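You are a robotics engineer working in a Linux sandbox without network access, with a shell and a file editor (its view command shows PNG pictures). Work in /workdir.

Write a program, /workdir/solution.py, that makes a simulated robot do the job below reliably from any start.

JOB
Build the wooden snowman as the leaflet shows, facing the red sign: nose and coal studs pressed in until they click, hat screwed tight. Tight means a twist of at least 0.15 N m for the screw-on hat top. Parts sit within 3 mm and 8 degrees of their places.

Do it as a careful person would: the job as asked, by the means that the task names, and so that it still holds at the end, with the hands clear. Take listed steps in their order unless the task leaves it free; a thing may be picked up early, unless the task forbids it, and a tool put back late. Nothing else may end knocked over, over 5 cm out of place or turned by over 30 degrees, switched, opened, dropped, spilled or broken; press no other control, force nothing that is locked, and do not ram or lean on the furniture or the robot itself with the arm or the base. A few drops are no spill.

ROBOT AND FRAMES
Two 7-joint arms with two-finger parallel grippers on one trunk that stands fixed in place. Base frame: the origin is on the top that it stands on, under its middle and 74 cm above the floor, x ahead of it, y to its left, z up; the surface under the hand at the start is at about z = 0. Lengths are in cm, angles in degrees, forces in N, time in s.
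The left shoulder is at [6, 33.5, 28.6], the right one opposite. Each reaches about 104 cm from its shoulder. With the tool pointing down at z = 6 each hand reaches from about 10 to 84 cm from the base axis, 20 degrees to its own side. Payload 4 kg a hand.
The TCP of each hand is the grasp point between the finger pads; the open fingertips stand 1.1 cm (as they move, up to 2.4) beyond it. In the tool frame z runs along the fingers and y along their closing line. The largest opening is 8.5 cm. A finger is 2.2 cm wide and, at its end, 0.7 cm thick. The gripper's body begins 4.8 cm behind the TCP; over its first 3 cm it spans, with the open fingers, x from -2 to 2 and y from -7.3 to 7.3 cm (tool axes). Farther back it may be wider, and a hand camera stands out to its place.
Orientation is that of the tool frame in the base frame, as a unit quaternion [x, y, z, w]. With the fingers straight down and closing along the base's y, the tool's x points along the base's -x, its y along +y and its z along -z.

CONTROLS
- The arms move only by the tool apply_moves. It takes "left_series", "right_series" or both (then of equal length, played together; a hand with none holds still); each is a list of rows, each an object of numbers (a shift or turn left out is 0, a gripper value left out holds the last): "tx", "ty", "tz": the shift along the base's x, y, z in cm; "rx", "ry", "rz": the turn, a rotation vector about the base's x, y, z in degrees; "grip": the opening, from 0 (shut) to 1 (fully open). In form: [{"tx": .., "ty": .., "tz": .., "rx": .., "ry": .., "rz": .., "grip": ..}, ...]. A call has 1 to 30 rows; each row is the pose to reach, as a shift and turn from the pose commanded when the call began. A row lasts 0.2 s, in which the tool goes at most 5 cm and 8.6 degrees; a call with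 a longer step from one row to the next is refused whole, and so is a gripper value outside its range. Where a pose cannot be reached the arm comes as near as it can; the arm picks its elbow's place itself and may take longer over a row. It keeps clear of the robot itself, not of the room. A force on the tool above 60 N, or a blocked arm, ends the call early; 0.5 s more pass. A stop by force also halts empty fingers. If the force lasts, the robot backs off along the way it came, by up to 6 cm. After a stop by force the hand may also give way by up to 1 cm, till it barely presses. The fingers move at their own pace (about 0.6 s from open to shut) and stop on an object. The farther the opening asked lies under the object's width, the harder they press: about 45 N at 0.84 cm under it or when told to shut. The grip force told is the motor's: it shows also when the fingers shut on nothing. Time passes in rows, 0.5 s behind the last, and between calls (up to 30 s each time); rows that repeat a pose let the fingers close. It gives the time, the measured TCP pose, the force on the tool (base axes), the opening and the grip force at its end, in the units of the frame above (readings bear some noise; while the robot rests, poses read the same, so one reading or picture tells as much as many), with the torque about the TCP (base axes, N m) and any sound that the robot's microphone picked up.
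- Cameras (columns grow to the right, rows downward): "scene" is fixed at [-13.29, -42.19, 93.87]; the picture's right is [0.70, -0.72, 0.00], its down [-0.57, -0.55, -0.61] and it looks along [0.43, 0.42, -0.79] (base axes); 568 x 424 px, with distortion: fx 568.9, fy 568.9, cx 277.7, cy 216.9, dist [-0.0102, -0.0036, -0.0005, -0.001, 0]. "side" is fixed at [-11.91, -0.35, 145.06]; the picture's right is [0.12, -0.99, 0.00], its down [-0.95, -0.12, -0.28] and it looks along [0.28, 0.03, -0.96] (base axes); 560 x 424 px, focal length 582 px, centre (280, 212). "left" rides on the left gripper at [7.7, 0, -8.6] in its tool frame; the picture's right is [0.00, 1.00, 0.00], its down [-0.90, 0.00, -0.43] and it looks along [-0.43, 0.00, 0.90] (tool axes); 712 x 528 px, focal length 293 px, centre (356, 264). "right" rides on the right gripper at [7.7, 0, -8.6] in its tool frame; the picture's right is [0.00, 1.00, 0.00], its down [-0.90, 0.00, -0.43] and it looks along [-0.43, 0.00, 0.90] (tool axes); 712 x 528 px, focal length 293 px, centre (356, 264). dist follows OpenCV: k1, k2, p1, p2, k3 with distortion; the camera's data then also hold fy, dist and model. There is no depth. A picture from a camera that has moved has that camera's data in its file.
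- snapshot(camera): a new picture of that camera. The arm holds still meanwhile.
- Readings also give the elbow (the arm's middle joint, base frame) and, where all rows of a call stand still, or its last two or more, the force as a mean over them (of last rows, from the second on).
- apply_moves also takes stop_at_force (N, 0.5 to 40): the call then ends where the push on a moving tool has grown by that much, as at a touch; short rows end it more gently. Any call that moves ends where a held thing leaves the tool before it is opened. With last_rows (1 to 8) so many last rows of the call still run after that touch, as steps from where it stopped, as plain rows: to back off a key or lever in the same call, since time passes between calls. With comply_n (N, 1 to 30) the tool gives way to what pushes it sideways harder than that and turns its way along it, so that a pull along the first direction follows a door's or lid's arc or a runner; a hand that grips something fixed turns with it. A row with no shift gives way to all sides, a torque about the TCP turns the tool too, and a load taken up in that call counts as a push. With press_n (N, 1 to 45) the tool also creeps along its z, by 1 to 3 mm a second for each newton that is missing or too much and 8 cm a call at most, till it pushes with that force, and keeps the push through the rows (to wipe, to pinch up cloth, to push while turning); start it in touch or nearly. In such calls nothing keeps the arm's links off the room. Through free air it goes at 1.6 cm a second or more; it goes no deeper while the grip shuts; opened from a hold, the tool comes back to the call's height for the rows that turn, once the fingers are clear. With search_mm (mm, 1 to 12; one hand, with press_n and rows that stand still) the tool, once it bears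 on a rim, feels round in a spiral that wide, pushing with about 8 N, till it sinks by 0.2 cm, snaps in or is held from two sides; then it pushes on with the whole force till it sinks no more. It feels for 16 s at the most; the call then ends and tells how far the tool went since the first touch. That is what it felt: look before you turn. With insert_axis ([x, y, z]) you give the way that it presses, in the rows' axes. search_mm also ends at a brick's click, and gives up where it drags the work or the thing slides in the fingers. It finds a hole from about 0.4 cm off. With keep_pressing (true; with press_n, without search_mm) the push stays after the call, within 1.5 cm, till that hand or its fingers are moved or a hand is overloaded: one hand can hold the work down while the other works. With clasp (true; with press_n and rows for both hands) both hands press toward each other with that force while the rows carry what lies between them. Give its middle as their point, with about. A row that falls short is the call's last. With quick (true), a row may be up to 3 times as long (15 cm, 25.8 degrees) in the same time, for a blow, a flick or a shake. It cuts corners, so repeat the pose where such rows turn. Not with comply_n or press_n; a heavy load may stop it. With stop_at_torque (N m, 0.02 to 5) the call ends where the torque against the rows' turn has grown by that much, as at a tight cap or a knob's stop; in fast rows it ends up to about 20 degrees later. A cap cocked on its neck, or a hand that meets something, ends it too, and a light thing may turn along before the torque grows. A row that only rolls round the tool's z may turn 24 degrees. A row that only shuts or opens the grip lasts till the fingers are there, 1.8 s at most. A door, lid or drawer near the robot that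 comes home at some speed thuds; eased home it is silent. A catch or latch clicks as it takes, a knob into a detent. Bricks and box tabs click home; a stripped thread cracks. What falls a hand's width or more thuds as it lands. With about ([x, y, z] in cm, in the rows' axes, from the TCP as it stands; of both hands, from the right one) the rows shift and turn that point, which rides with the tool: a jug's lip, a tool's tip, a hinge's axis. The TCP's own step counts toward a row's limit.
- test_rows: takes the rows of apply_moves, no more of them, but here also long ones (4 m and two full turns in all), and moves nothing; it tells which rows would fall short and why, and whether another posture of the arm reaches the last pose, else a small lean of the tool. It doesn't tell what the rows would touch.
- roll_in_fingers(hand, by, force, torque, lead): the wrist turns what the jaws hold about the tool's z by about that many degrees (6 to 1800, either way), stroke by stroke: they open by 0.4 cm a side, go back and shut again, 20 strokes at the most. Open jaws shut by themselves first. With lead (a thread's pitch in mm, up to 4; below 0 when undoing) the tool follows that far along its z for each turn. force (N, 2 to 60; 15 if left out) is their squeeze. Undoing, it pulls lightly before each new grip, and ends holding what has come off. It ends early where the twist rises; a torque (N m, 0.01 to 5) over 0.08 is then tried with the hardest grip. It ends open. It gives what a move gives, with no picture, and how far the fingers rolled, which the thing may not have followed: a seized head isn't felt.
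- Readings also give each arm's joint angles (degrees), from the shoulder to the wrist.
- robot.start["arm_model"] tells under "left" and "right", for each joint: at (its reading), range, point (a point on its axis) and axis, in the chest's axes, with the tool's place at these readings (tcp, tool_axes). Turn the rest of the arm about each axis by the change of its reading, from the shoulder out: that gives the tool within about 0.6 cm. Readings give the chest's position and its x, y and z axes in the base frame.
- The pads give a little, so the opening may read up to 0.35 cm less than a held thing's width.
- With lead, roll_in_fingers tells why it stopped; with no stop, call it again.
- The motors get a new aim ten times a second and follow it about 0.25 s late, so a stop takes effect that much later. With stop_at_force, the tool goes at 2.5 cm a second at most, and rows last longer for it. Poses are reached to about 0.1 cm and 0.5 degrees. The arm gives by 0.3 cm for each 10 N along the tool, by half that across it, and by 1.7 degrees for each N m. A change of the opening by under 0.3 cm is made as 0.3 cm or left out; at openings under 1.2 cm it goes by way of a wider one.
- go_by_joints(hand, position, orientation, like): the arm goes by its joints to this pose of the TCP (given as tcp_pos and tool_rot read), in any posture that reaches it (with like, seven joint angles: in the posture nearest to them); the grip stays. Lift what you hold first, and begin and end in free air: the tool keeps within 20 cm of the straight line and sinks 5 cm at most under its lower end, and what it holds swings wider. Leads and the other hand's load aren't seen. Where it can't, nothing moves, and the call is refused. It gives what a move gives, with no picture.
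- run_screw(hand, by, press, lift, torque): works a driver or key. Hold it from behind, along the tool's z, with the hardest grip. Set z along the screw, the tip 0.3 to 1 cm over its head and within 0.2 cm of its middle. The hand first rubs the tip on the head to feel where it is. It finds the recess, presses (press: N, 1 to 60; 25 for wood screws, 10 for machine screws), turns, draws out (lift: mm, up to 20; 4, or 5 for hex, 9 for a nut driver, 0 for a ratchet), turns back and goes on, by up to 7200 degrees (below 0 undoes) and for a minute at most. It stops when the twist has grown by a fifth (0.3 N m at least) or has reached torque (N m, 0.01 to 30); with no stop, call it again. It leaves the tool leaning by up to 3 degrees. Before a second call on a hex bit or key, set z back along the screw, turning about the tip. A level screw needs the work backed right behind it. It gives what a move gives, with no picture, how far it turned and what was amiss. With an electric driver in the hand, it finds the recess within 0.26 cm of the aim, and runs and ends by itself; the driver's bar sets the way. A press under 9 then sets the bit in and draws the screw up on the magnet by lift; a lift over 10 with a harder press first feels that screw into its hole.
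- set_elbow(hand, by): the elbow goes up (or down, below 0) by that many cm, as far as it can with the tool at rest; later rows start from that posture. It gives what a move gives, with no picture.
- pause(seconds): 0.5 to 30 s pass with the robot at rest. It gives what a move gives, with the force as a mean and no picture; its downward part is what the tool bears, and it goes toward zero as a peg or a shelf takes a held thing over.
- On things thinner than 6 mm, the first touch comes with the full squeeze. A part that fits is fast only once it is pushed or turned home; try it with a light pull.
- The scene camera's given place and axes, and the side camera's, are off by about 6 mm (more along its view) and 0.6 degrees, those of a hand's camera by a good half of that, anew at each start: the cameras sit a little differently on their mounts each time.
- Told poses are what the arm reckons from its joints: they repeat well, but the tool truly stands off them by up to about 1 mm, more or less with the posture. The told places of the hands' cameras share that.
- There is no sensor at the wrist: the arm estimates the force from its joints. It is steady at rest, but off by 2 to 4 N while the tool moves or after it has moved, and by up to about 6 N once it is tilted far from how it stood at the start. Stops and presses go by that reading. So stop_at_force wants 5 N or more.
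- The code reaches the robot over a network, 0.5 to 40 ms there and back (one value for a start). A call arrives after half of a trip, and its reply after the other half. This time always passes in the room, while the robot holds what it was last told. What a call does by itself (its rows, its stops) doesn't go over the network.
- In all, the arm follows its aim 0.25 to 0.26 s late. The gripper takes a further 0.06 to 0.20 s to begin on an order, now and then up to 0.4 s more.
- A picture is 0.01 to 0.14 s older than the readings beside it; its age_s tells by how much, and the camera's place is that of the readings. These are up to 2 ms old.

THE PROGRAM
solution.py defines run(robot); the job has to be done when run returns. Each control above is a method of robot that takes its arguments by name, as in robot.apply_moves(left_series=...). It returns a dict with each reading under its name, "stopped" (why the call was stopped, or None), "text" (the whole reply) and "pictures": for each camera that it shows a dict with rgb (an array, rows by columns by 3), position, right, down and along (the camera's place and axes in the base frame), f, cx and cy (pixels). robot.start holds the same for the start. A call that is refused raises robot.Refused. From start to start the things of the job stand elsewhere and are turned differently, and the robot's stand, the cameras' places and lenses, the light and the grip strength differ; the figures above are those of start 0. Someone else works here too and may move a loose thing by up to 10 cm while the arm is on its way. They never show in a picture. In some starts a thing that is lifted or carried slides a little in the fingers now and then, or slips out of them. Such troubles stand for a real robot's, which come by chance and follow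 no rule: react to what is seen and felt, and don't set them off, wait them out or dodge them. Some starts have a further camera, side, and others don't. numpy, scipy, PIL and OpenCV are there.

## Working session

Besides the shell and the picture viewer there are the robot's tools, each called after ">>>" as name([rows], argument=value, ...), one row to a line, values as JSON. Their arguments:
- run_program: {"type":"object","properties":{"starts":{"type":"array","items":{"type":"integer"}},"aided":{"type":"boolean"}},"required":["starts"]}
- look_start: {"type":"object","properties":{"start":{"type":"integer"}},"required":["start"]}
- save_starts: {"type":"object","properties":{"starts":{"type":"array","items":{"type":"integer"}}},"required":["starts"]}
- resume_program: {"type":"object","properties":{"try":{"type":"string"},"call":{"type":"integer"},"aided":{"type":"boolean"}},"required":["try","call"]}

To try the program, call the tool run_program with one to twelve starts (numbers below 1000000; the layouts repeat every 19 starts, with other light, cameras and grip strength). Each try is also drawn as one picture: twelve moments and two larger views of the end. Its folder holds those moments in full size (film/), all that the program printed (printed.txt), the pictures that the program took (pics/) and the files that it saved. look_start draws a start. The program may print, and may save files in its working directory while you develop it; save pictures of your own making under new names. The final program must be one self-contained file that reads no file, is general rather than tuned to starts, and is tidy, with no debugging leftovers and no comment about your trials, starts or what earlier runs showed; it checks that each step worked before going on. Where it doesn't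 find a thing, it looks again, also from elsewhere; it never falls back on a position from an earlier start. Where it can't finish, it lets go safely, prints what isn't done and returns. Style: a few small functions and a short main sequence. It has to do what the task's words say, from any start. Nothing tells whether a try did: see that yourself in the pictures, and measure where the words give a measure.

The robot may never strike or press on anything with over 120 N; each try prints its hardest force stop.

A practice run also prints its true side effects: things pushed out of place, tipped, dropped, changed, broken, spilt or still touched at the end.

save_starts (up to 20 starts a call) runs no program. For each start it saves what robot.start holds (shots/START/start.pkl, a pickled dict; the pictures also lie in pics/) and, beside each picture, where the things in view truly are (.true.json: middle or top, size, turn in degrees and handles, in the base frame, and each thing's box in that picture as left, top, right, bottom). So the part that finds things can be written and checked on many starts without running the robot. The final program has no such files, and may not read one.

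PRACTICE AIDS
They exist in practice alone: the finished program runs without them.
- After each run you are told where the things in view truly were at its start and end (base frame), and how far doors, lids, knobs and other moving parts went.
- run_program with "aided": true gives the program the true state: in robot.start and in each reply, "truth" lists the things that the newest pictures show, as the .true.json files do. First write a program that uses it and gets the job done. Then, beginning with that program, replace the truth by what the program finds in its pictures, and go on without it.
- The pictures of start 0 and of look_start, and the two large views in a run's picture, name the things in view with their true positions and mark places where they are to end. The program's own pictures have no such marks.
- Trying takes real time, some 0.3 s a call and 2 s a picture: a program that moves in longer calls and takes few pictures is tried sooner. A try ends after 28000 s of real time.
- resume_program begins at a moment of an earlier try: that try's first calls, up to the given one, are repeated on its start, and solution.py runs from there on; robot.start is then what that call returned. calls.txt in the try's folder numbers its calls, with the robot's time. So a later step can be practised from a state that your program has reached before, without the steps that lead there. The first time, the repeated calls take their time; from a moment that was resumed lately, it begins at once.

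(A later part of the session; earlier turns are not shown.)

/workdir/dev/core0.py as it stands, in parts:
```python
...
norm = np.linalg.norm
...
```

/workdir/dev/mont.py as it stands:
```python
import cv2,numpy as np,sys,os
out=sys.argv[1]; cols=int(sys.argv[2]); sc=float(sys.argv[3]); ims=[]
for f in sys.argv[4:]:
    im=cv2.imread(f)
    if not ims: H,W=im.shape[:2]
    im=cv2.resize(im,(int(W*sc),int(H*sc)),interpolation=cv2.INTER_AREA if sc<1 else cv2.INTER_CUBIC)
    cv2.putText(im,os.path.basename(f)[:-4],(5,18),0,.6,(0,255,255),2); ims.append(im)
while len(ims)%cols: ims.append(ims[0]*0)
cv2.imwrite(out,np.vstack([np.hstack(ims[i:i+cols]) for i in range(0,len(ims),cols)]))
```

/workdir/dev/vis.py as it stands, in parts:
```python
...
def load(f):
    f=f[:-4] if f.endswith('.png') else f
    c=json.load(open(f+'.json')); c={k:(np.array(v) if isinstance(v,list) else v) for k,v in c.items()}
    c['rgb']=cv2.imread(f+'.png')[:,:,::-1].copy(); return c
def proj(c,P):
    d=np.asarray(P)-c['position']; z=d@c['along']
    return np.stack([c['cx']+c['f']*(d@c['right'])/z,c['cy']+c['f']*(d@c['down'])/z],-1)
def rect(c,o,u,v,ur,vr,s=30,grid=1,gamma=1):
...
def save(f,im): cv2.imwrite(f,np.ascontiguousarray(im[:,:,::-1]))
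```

View /workdir/dev/m.png

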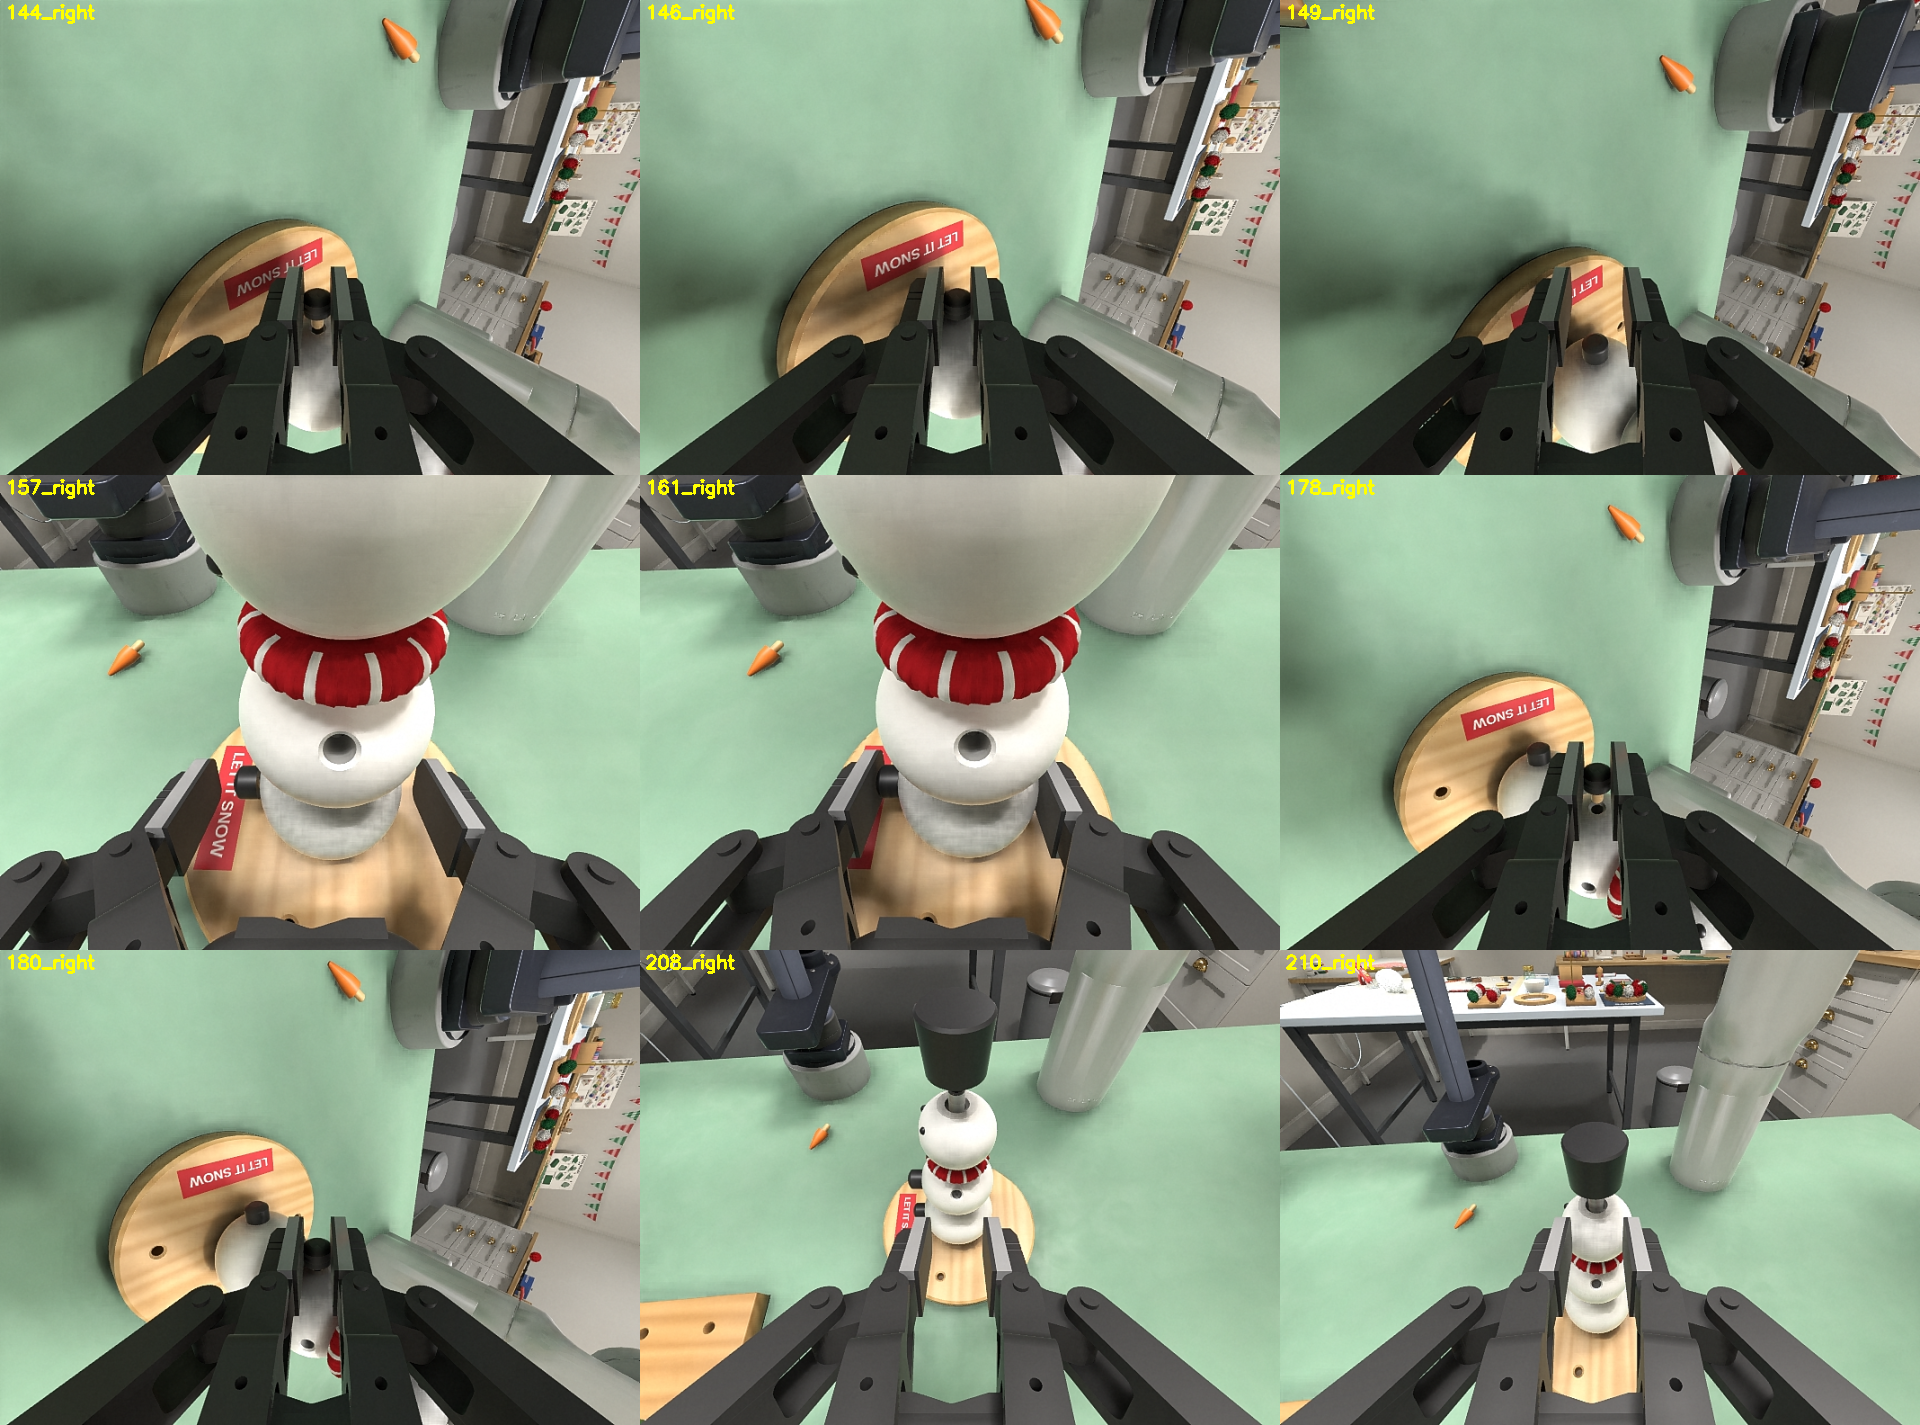

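View /workdir/dev/leaf1.png

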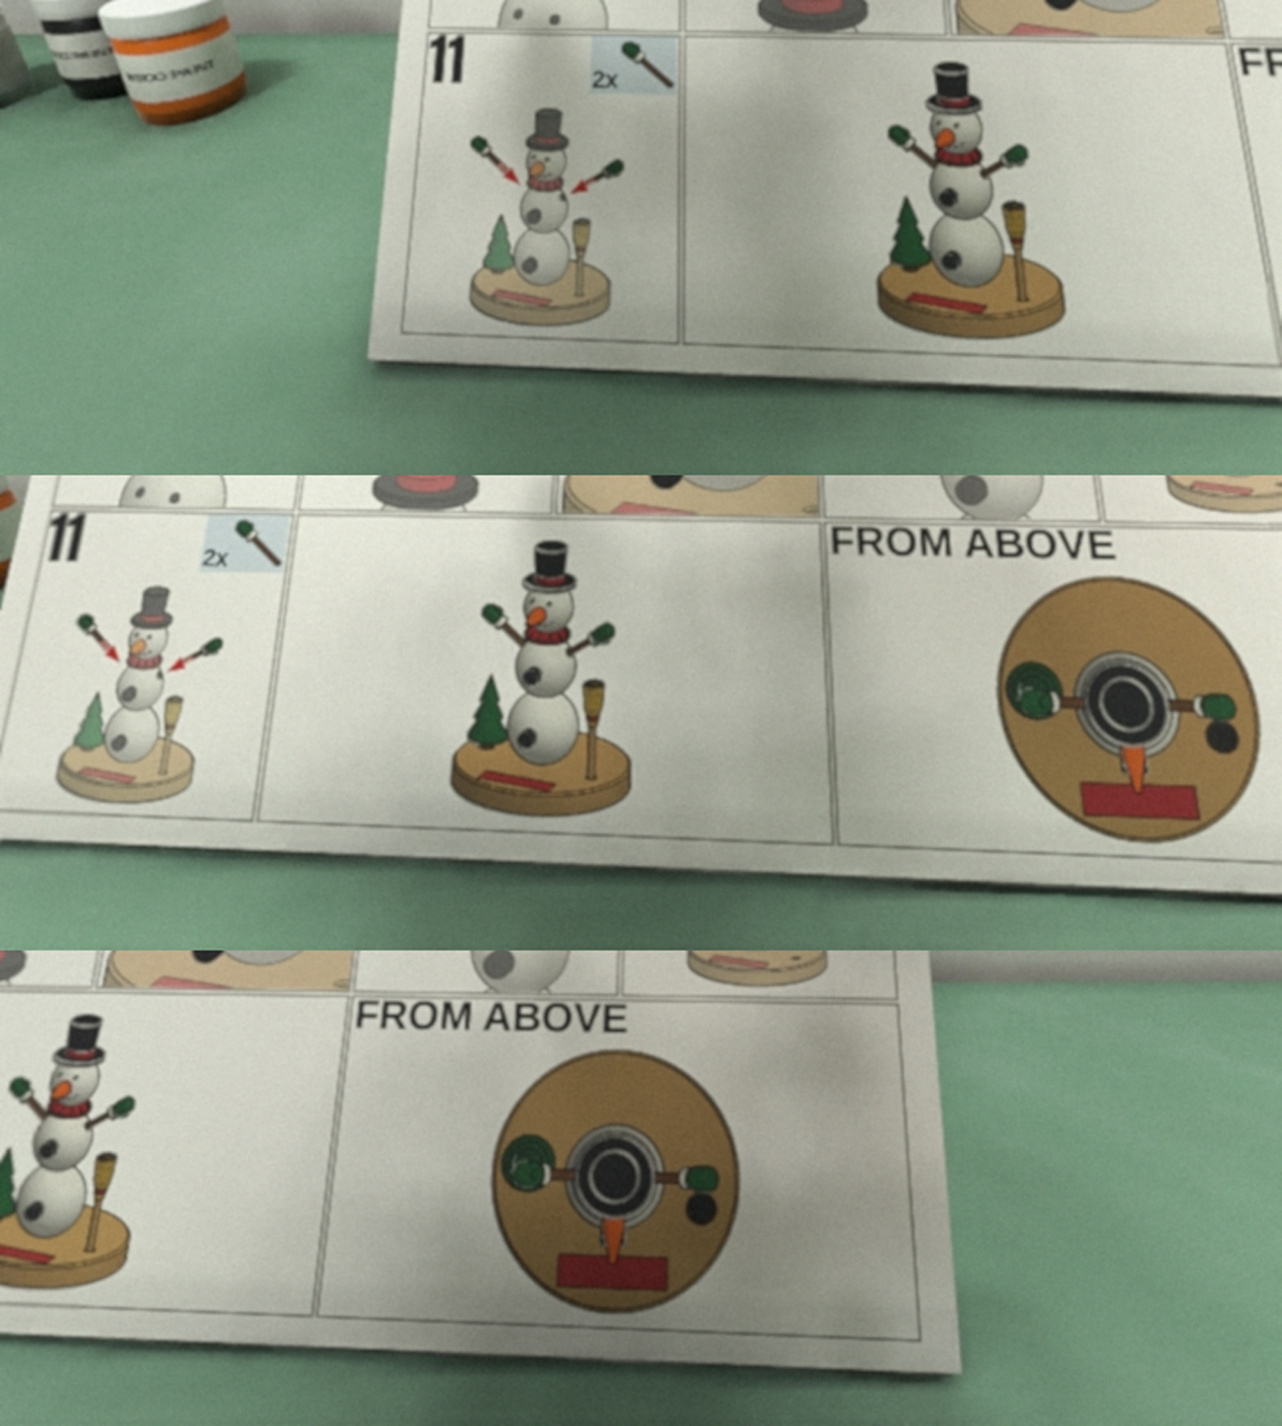

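```bash
cd /workdir/dev; cat > t.py <<'E'
from vis import *
from scipy.optimize import least_squares
c=load('../runs/016_start18/pics/157_right')
im=cv2.resize(c['rgb'][180:400,240:510],None,fx=5,fy=5,interpolation=cv2.INTER_CUBIC); save('m.png',im)
print(c['position'],c['along'])
E
python t.py; grep -n "twig" -l ../runs/*/log.txt; ls ../runs/002_start0/pics ../runs/003_start0/pics ../runs/004_start0/pics | head -80
```

```text
[29.69 14.42 15.74] [-0.5956  0.0447 -0.8021]
../runs/009_start100/log.txt
../runs/009_start101/log.txt
../runs/009_start102/log.txt
../runs/009_start103/log.txt
../runs/009_start104/log.txt
../runs/009_start105/log.txt
../runs/009_start106/log.txt
../runs/009_start107/log.txt
../runs/002_start0/pics:
000_left.json
000_left.png
000_right.json
000_right.png
000_scene.json
000_scene.png
000_side.json
000_side.png
006_left.json
006_left.png
008_left.json
008_left.png
010_left.json
010_left.png
013_left.json
013_left.png
015_left.json
015_left.png
017_left.json
017_left.png
020_left.json
020_left.png
022_left.json
022_left.png
024_left.json
024_left.png
025_left.json
025_left.png

../runs/003_start0/pics:
000_left.json
000_left.png
000_right.json
000_right.png
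000_scene.json
000_scene.png
000_side.json
000_side.png
007_left.json
007_left.png
010_left.json
010_left.png
014_left.json
014_left.png
020_right.json
020_right.png
023_right.json
023_right.png
028_right.json
028_right.png
035_left.json
035_left.png
040_left.json
040_left.png
044_left.json
044_left.png
049_left.json
049_left.png
054_left.json
054_left.png
058_left.json
058_left.png

../runs/004_start0/pics:
000_left.json
000_left.png
000_right.json
000_right.png
000_scene.json
000_scene.png
000_side.json
000_side.png
007_left.json
007_left.png
011_left.json
011_left.png
016_left.json
016_left.png
025_left.json
```

View /workdir/dev/m.png

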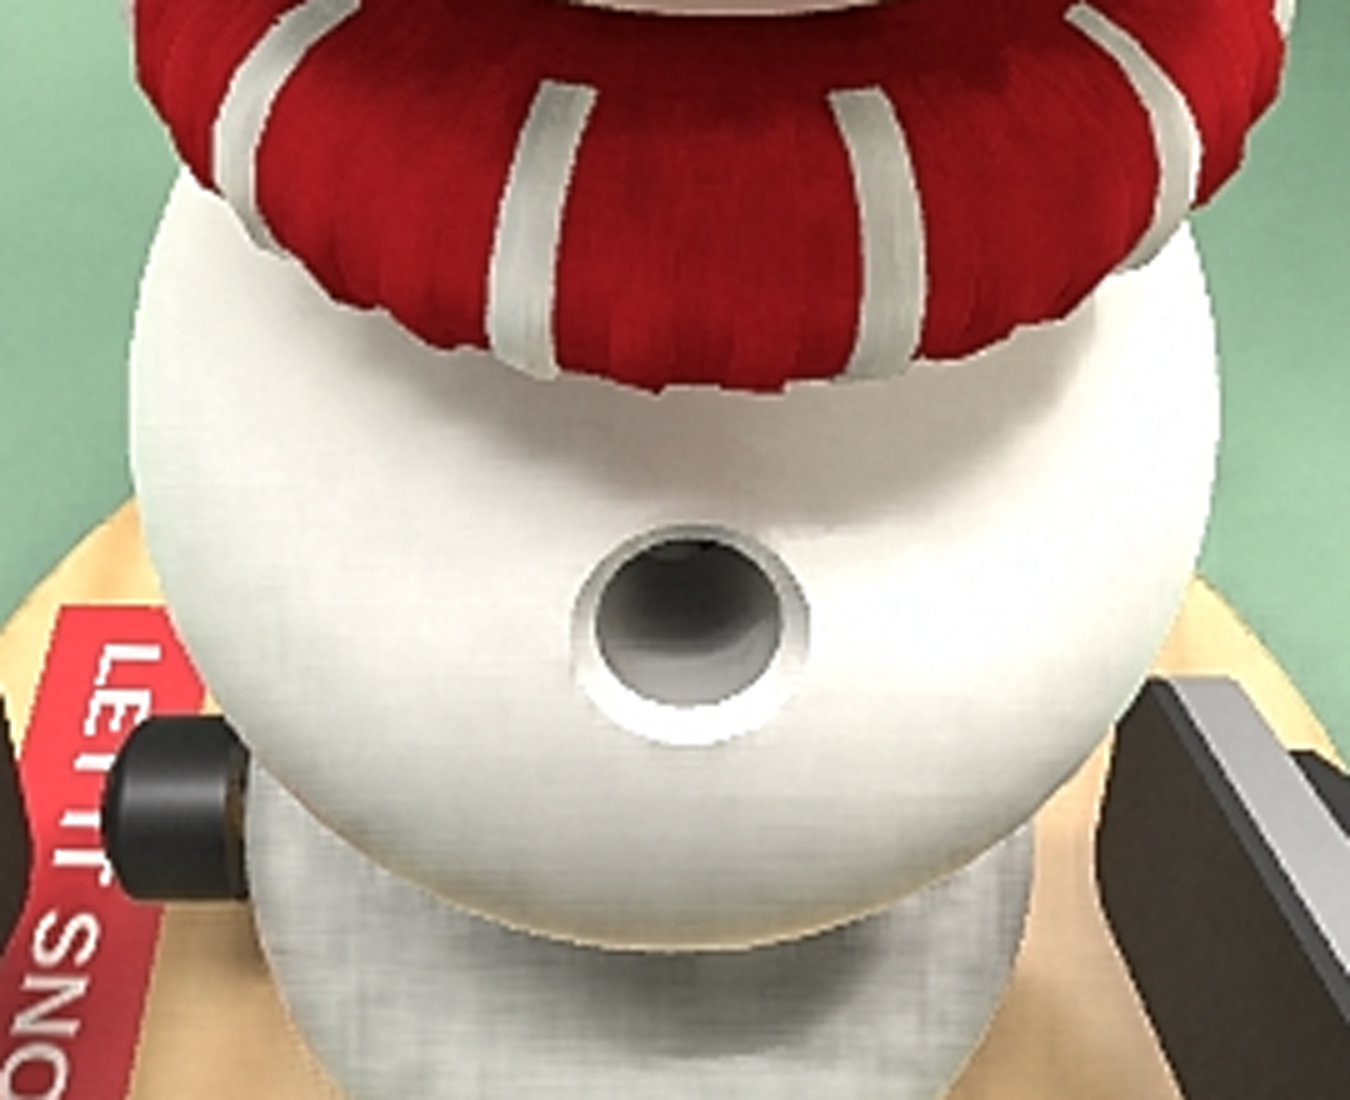

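```bash
cd /workdir/dev; cat > t.py <<'E'
from vis import *
from scipy.optimize import least_squares
c=load('../runs/016_start18/pics/157_right')
def ray(p):
    p=np.array(p,float)/5+[240,180]
    d=c['along']+np.outer((p[:,0]-c['cx'])/c['f'],c['right'])+np.outer((p[:,1]-c['cy'])/c['f'],c['down']); return d/np.linalg.norm(d,axis=1)[:,None]
out=ray([(185,170),(131,390),(160,590),(250,745),(440,895),(680,950),(930,885),(1110,730),(1200,560),(1220,410),(1190,225)])
for R in (2.45,2.5):
  r=least_squares(lambda p:np.linalg.norm(np.cross(out,p-c['position']),axis=1)-R,[25.1,15.3,9.45]); C=r.x; print(C,r.fun.round(3))
  rim=ray([(690,524),(690,745),(570,635),(810,630)])
  o=c['position']-C; b=rim@o; t=-b-np.sqrt(b*b-o@o+R*R); P=o+rim*t[:,None]
  print(P.round(2),np.degrees(np.arcsin(P[:,2]/R)),np.degrees(np.arctan2(P[:,1],P[:,0])),np.linalg.norm(P[0]-P[1]),np.linalg.norm(P[2]-P[3]))
E
python t.py; python - <<'E'
import glob,json,numpy as np,cv2
import sys; sys.path.insert(0,'/workdir/dev')
from vis import *
L=[]
for f in glob.glob('/workdir/runs/00[2-5]*/pics/*t.png'):
    c=load(f); P=np.array([40.4,-12.4,5.5]); d=P-c['position']
    if d@c['along']>0:
        u=proj(c,P)
        if 50<u[0]<660 and 30<u[1]<330: L.append((np.linalg.norm(d),f,u))
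L.sort(key=lambda x:x[0]); ims=[]
for d,f,u in L[:4]:
    print(d,f,u); c=load(f); im=cv2.getRectSubPix(c['rgb'],(240,160),tuple(u)); ims.append(cv2.resize(im,None,fx=4,fy=4,interpolation=cv2.INTER_CUBIC))
save('m.png',np.vstack([np.hstack(ims[:2]),np.hstack(ims[2:])]))
E
```

```text
[25.47715915 15.13927303 10.13431877] [-0.004 -0.002  0.01  -0.002 -0.004  0.004 -0.003 -0.007  0.008 -0.001
  0.001]
[[ 1.75 -0.19  1.71]
 [ 2.2  -0.2   1.05]
 [ 1.94 -0.58  1.38]
 [ 1.99  0.19  1.41]] [44.12001395 25.48823327 34.29007481 35.17628511] [ -6.04887211  -5.12863906 -16.61051783   5.55862061] 0.7938320156436299 0.7750930880881018
[25.3911828  15.15395207 10.01991711] [-0.004 -0.002  0.01  -0.002 -0.004  0.004 -0.003 -0.007  0.009 -0.001
  0.001]
[[ 1.78 -0.19  1.74]
 [ 2.25 -0.2   1.08]
 [ 1.98 -0.59  1.41]
 [ 2.03  0.2   1.44]] [44.12001395 25.48823327 34.29007481 35.17628511] [ -6.04887211  -5.12863906 -16.61051783   5.55862061] 0.8100326690205489 0.7909113143729205
10.54482811619042 /workdir/runs/005_start0/pics/026_right.png [357.6570617  310.48865189]
15.039345065527288 /workdir/runs/005_start0/pics/030_right.png [408.75857133  88.45036776]
28.35367701022215 /workdir/runs/004_start0/pics/040_right.png [328.01907213  86.8011493 ]
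28.35367701022215 /workdir/runs/004_start0/pics/043_right.png [328.01907213  86.8011493 ]
```

View /workdir/dev/m.png

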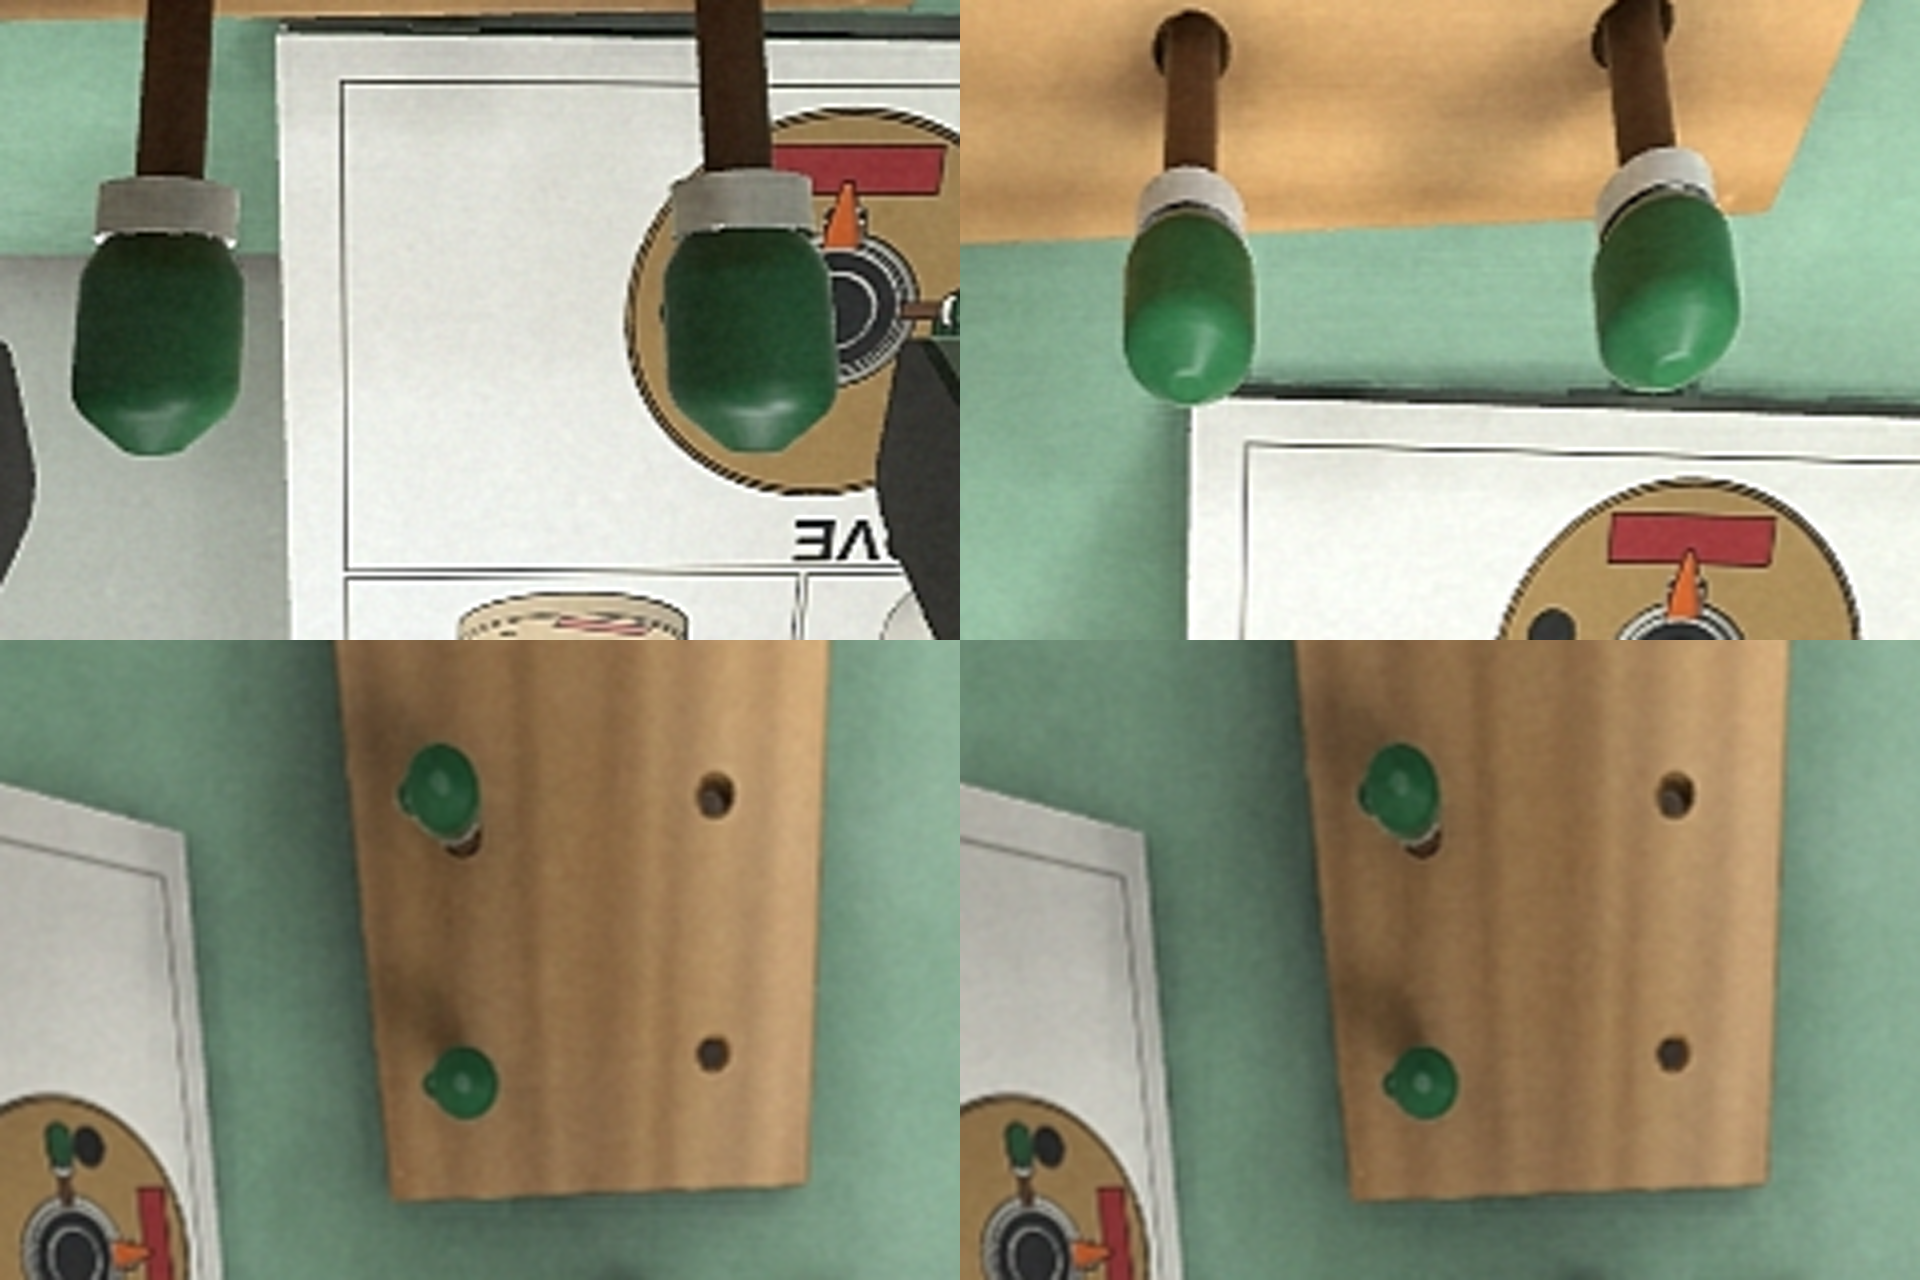

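```bash
cd /workdir/dev; python mont.py m.png 4 0.6 ../runs/005_start0/pics/0[1-9]*_right.png ../runs/005_start0/pics/0*_left.png; ls ../runs/005_start0/pics/*.png | xargs -n1 basename | tr '\n' ' '
```

```text
000_left.png 000_right.png 000_scene.png 000_side.png 004_right.png 013_scene.png 021_right.png 026_right.png 030_right.png 038_left.png 042_left.png 047_left.png 
```

View /workdir/dev/m.png

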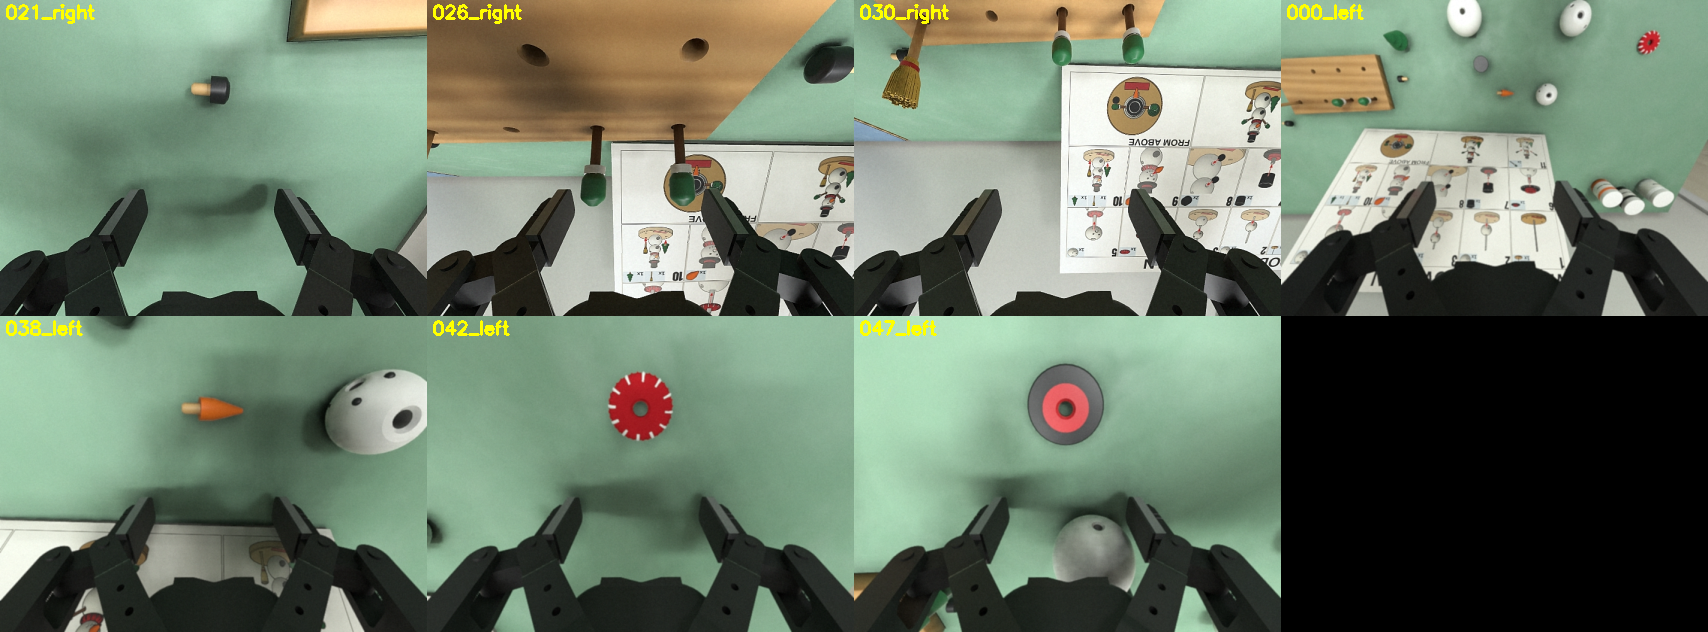

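```bash
cd /workdir/dev; cat > t.py <<'E'
import glob,json,numpy as np,cv2
from vis import *
ims=[]
for P in ([30.2,-2.5,3.6],[41.0,-25.9,4.8]):
  L=[]; P=np.array(P)
  for f in glob.glob('/workdir/runs/00[2-5]*/pics/*t.png'):
    c=load(f); d=P-c['position']
    if d@c['along']>0:
        u=proj(c,P)
        if 30<u[0]<690 and 30<u[1]<400: L.append((np.linalg.norm(d)/max(.3,np.linalg.norm(d[:2])/np.linalg.norm(d)),f,u))
  L.sort(key=lambda x:x[0])
  for d,f,u in L[:4]:
    print(d,f,u); c=load(f); v=P-c['position']; v[2]=0; v/=np.linalg.norm(v); r=np.cross(v,[0,0,1])
    ims.append(rect(c,[P[0],P[1],0],r,[0,0,1],(-3,3),(-1,10),s=70))
save('m.png',np.vstack([np.hstack(ims[:4]),np.hstack(ims[4:8]+[ims[0]*0]*(8-len(ims)))]))
E
python t.py
```

```text
37.76091457319008 /workdir/runs/003_start0/pics/058_left.png [125.56865438 141.46617527]
38.22612750928071 /workdir/runs/003_start0/pics/054_left.png [315.50412969 393.13218511]
43.84202590838361 /workdir/runs/003_start0/pics/044_left.png [ 33.40799299 123.02093261]
46.64336645590105 /workdir/runs/003_start0/pics/040_left.png [ 70.42546441 274.45242614]
23.961014554481682 /workdir/runs/005_start0/pics/030_right.png [114.92086024  87.86605399]
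47.144819620257 /workdir/runs/003_start0/pics/028_right.png [320.07417869 340.28787637]
49.7152072294873 /workdir/runs/003_start0/pics/035_left.png [ 63.58370411 373.74489785]
55.67136785459267 /workdir/runs/003_start0/pics/023_right.png [200.74009915 357.5154364 ]
```

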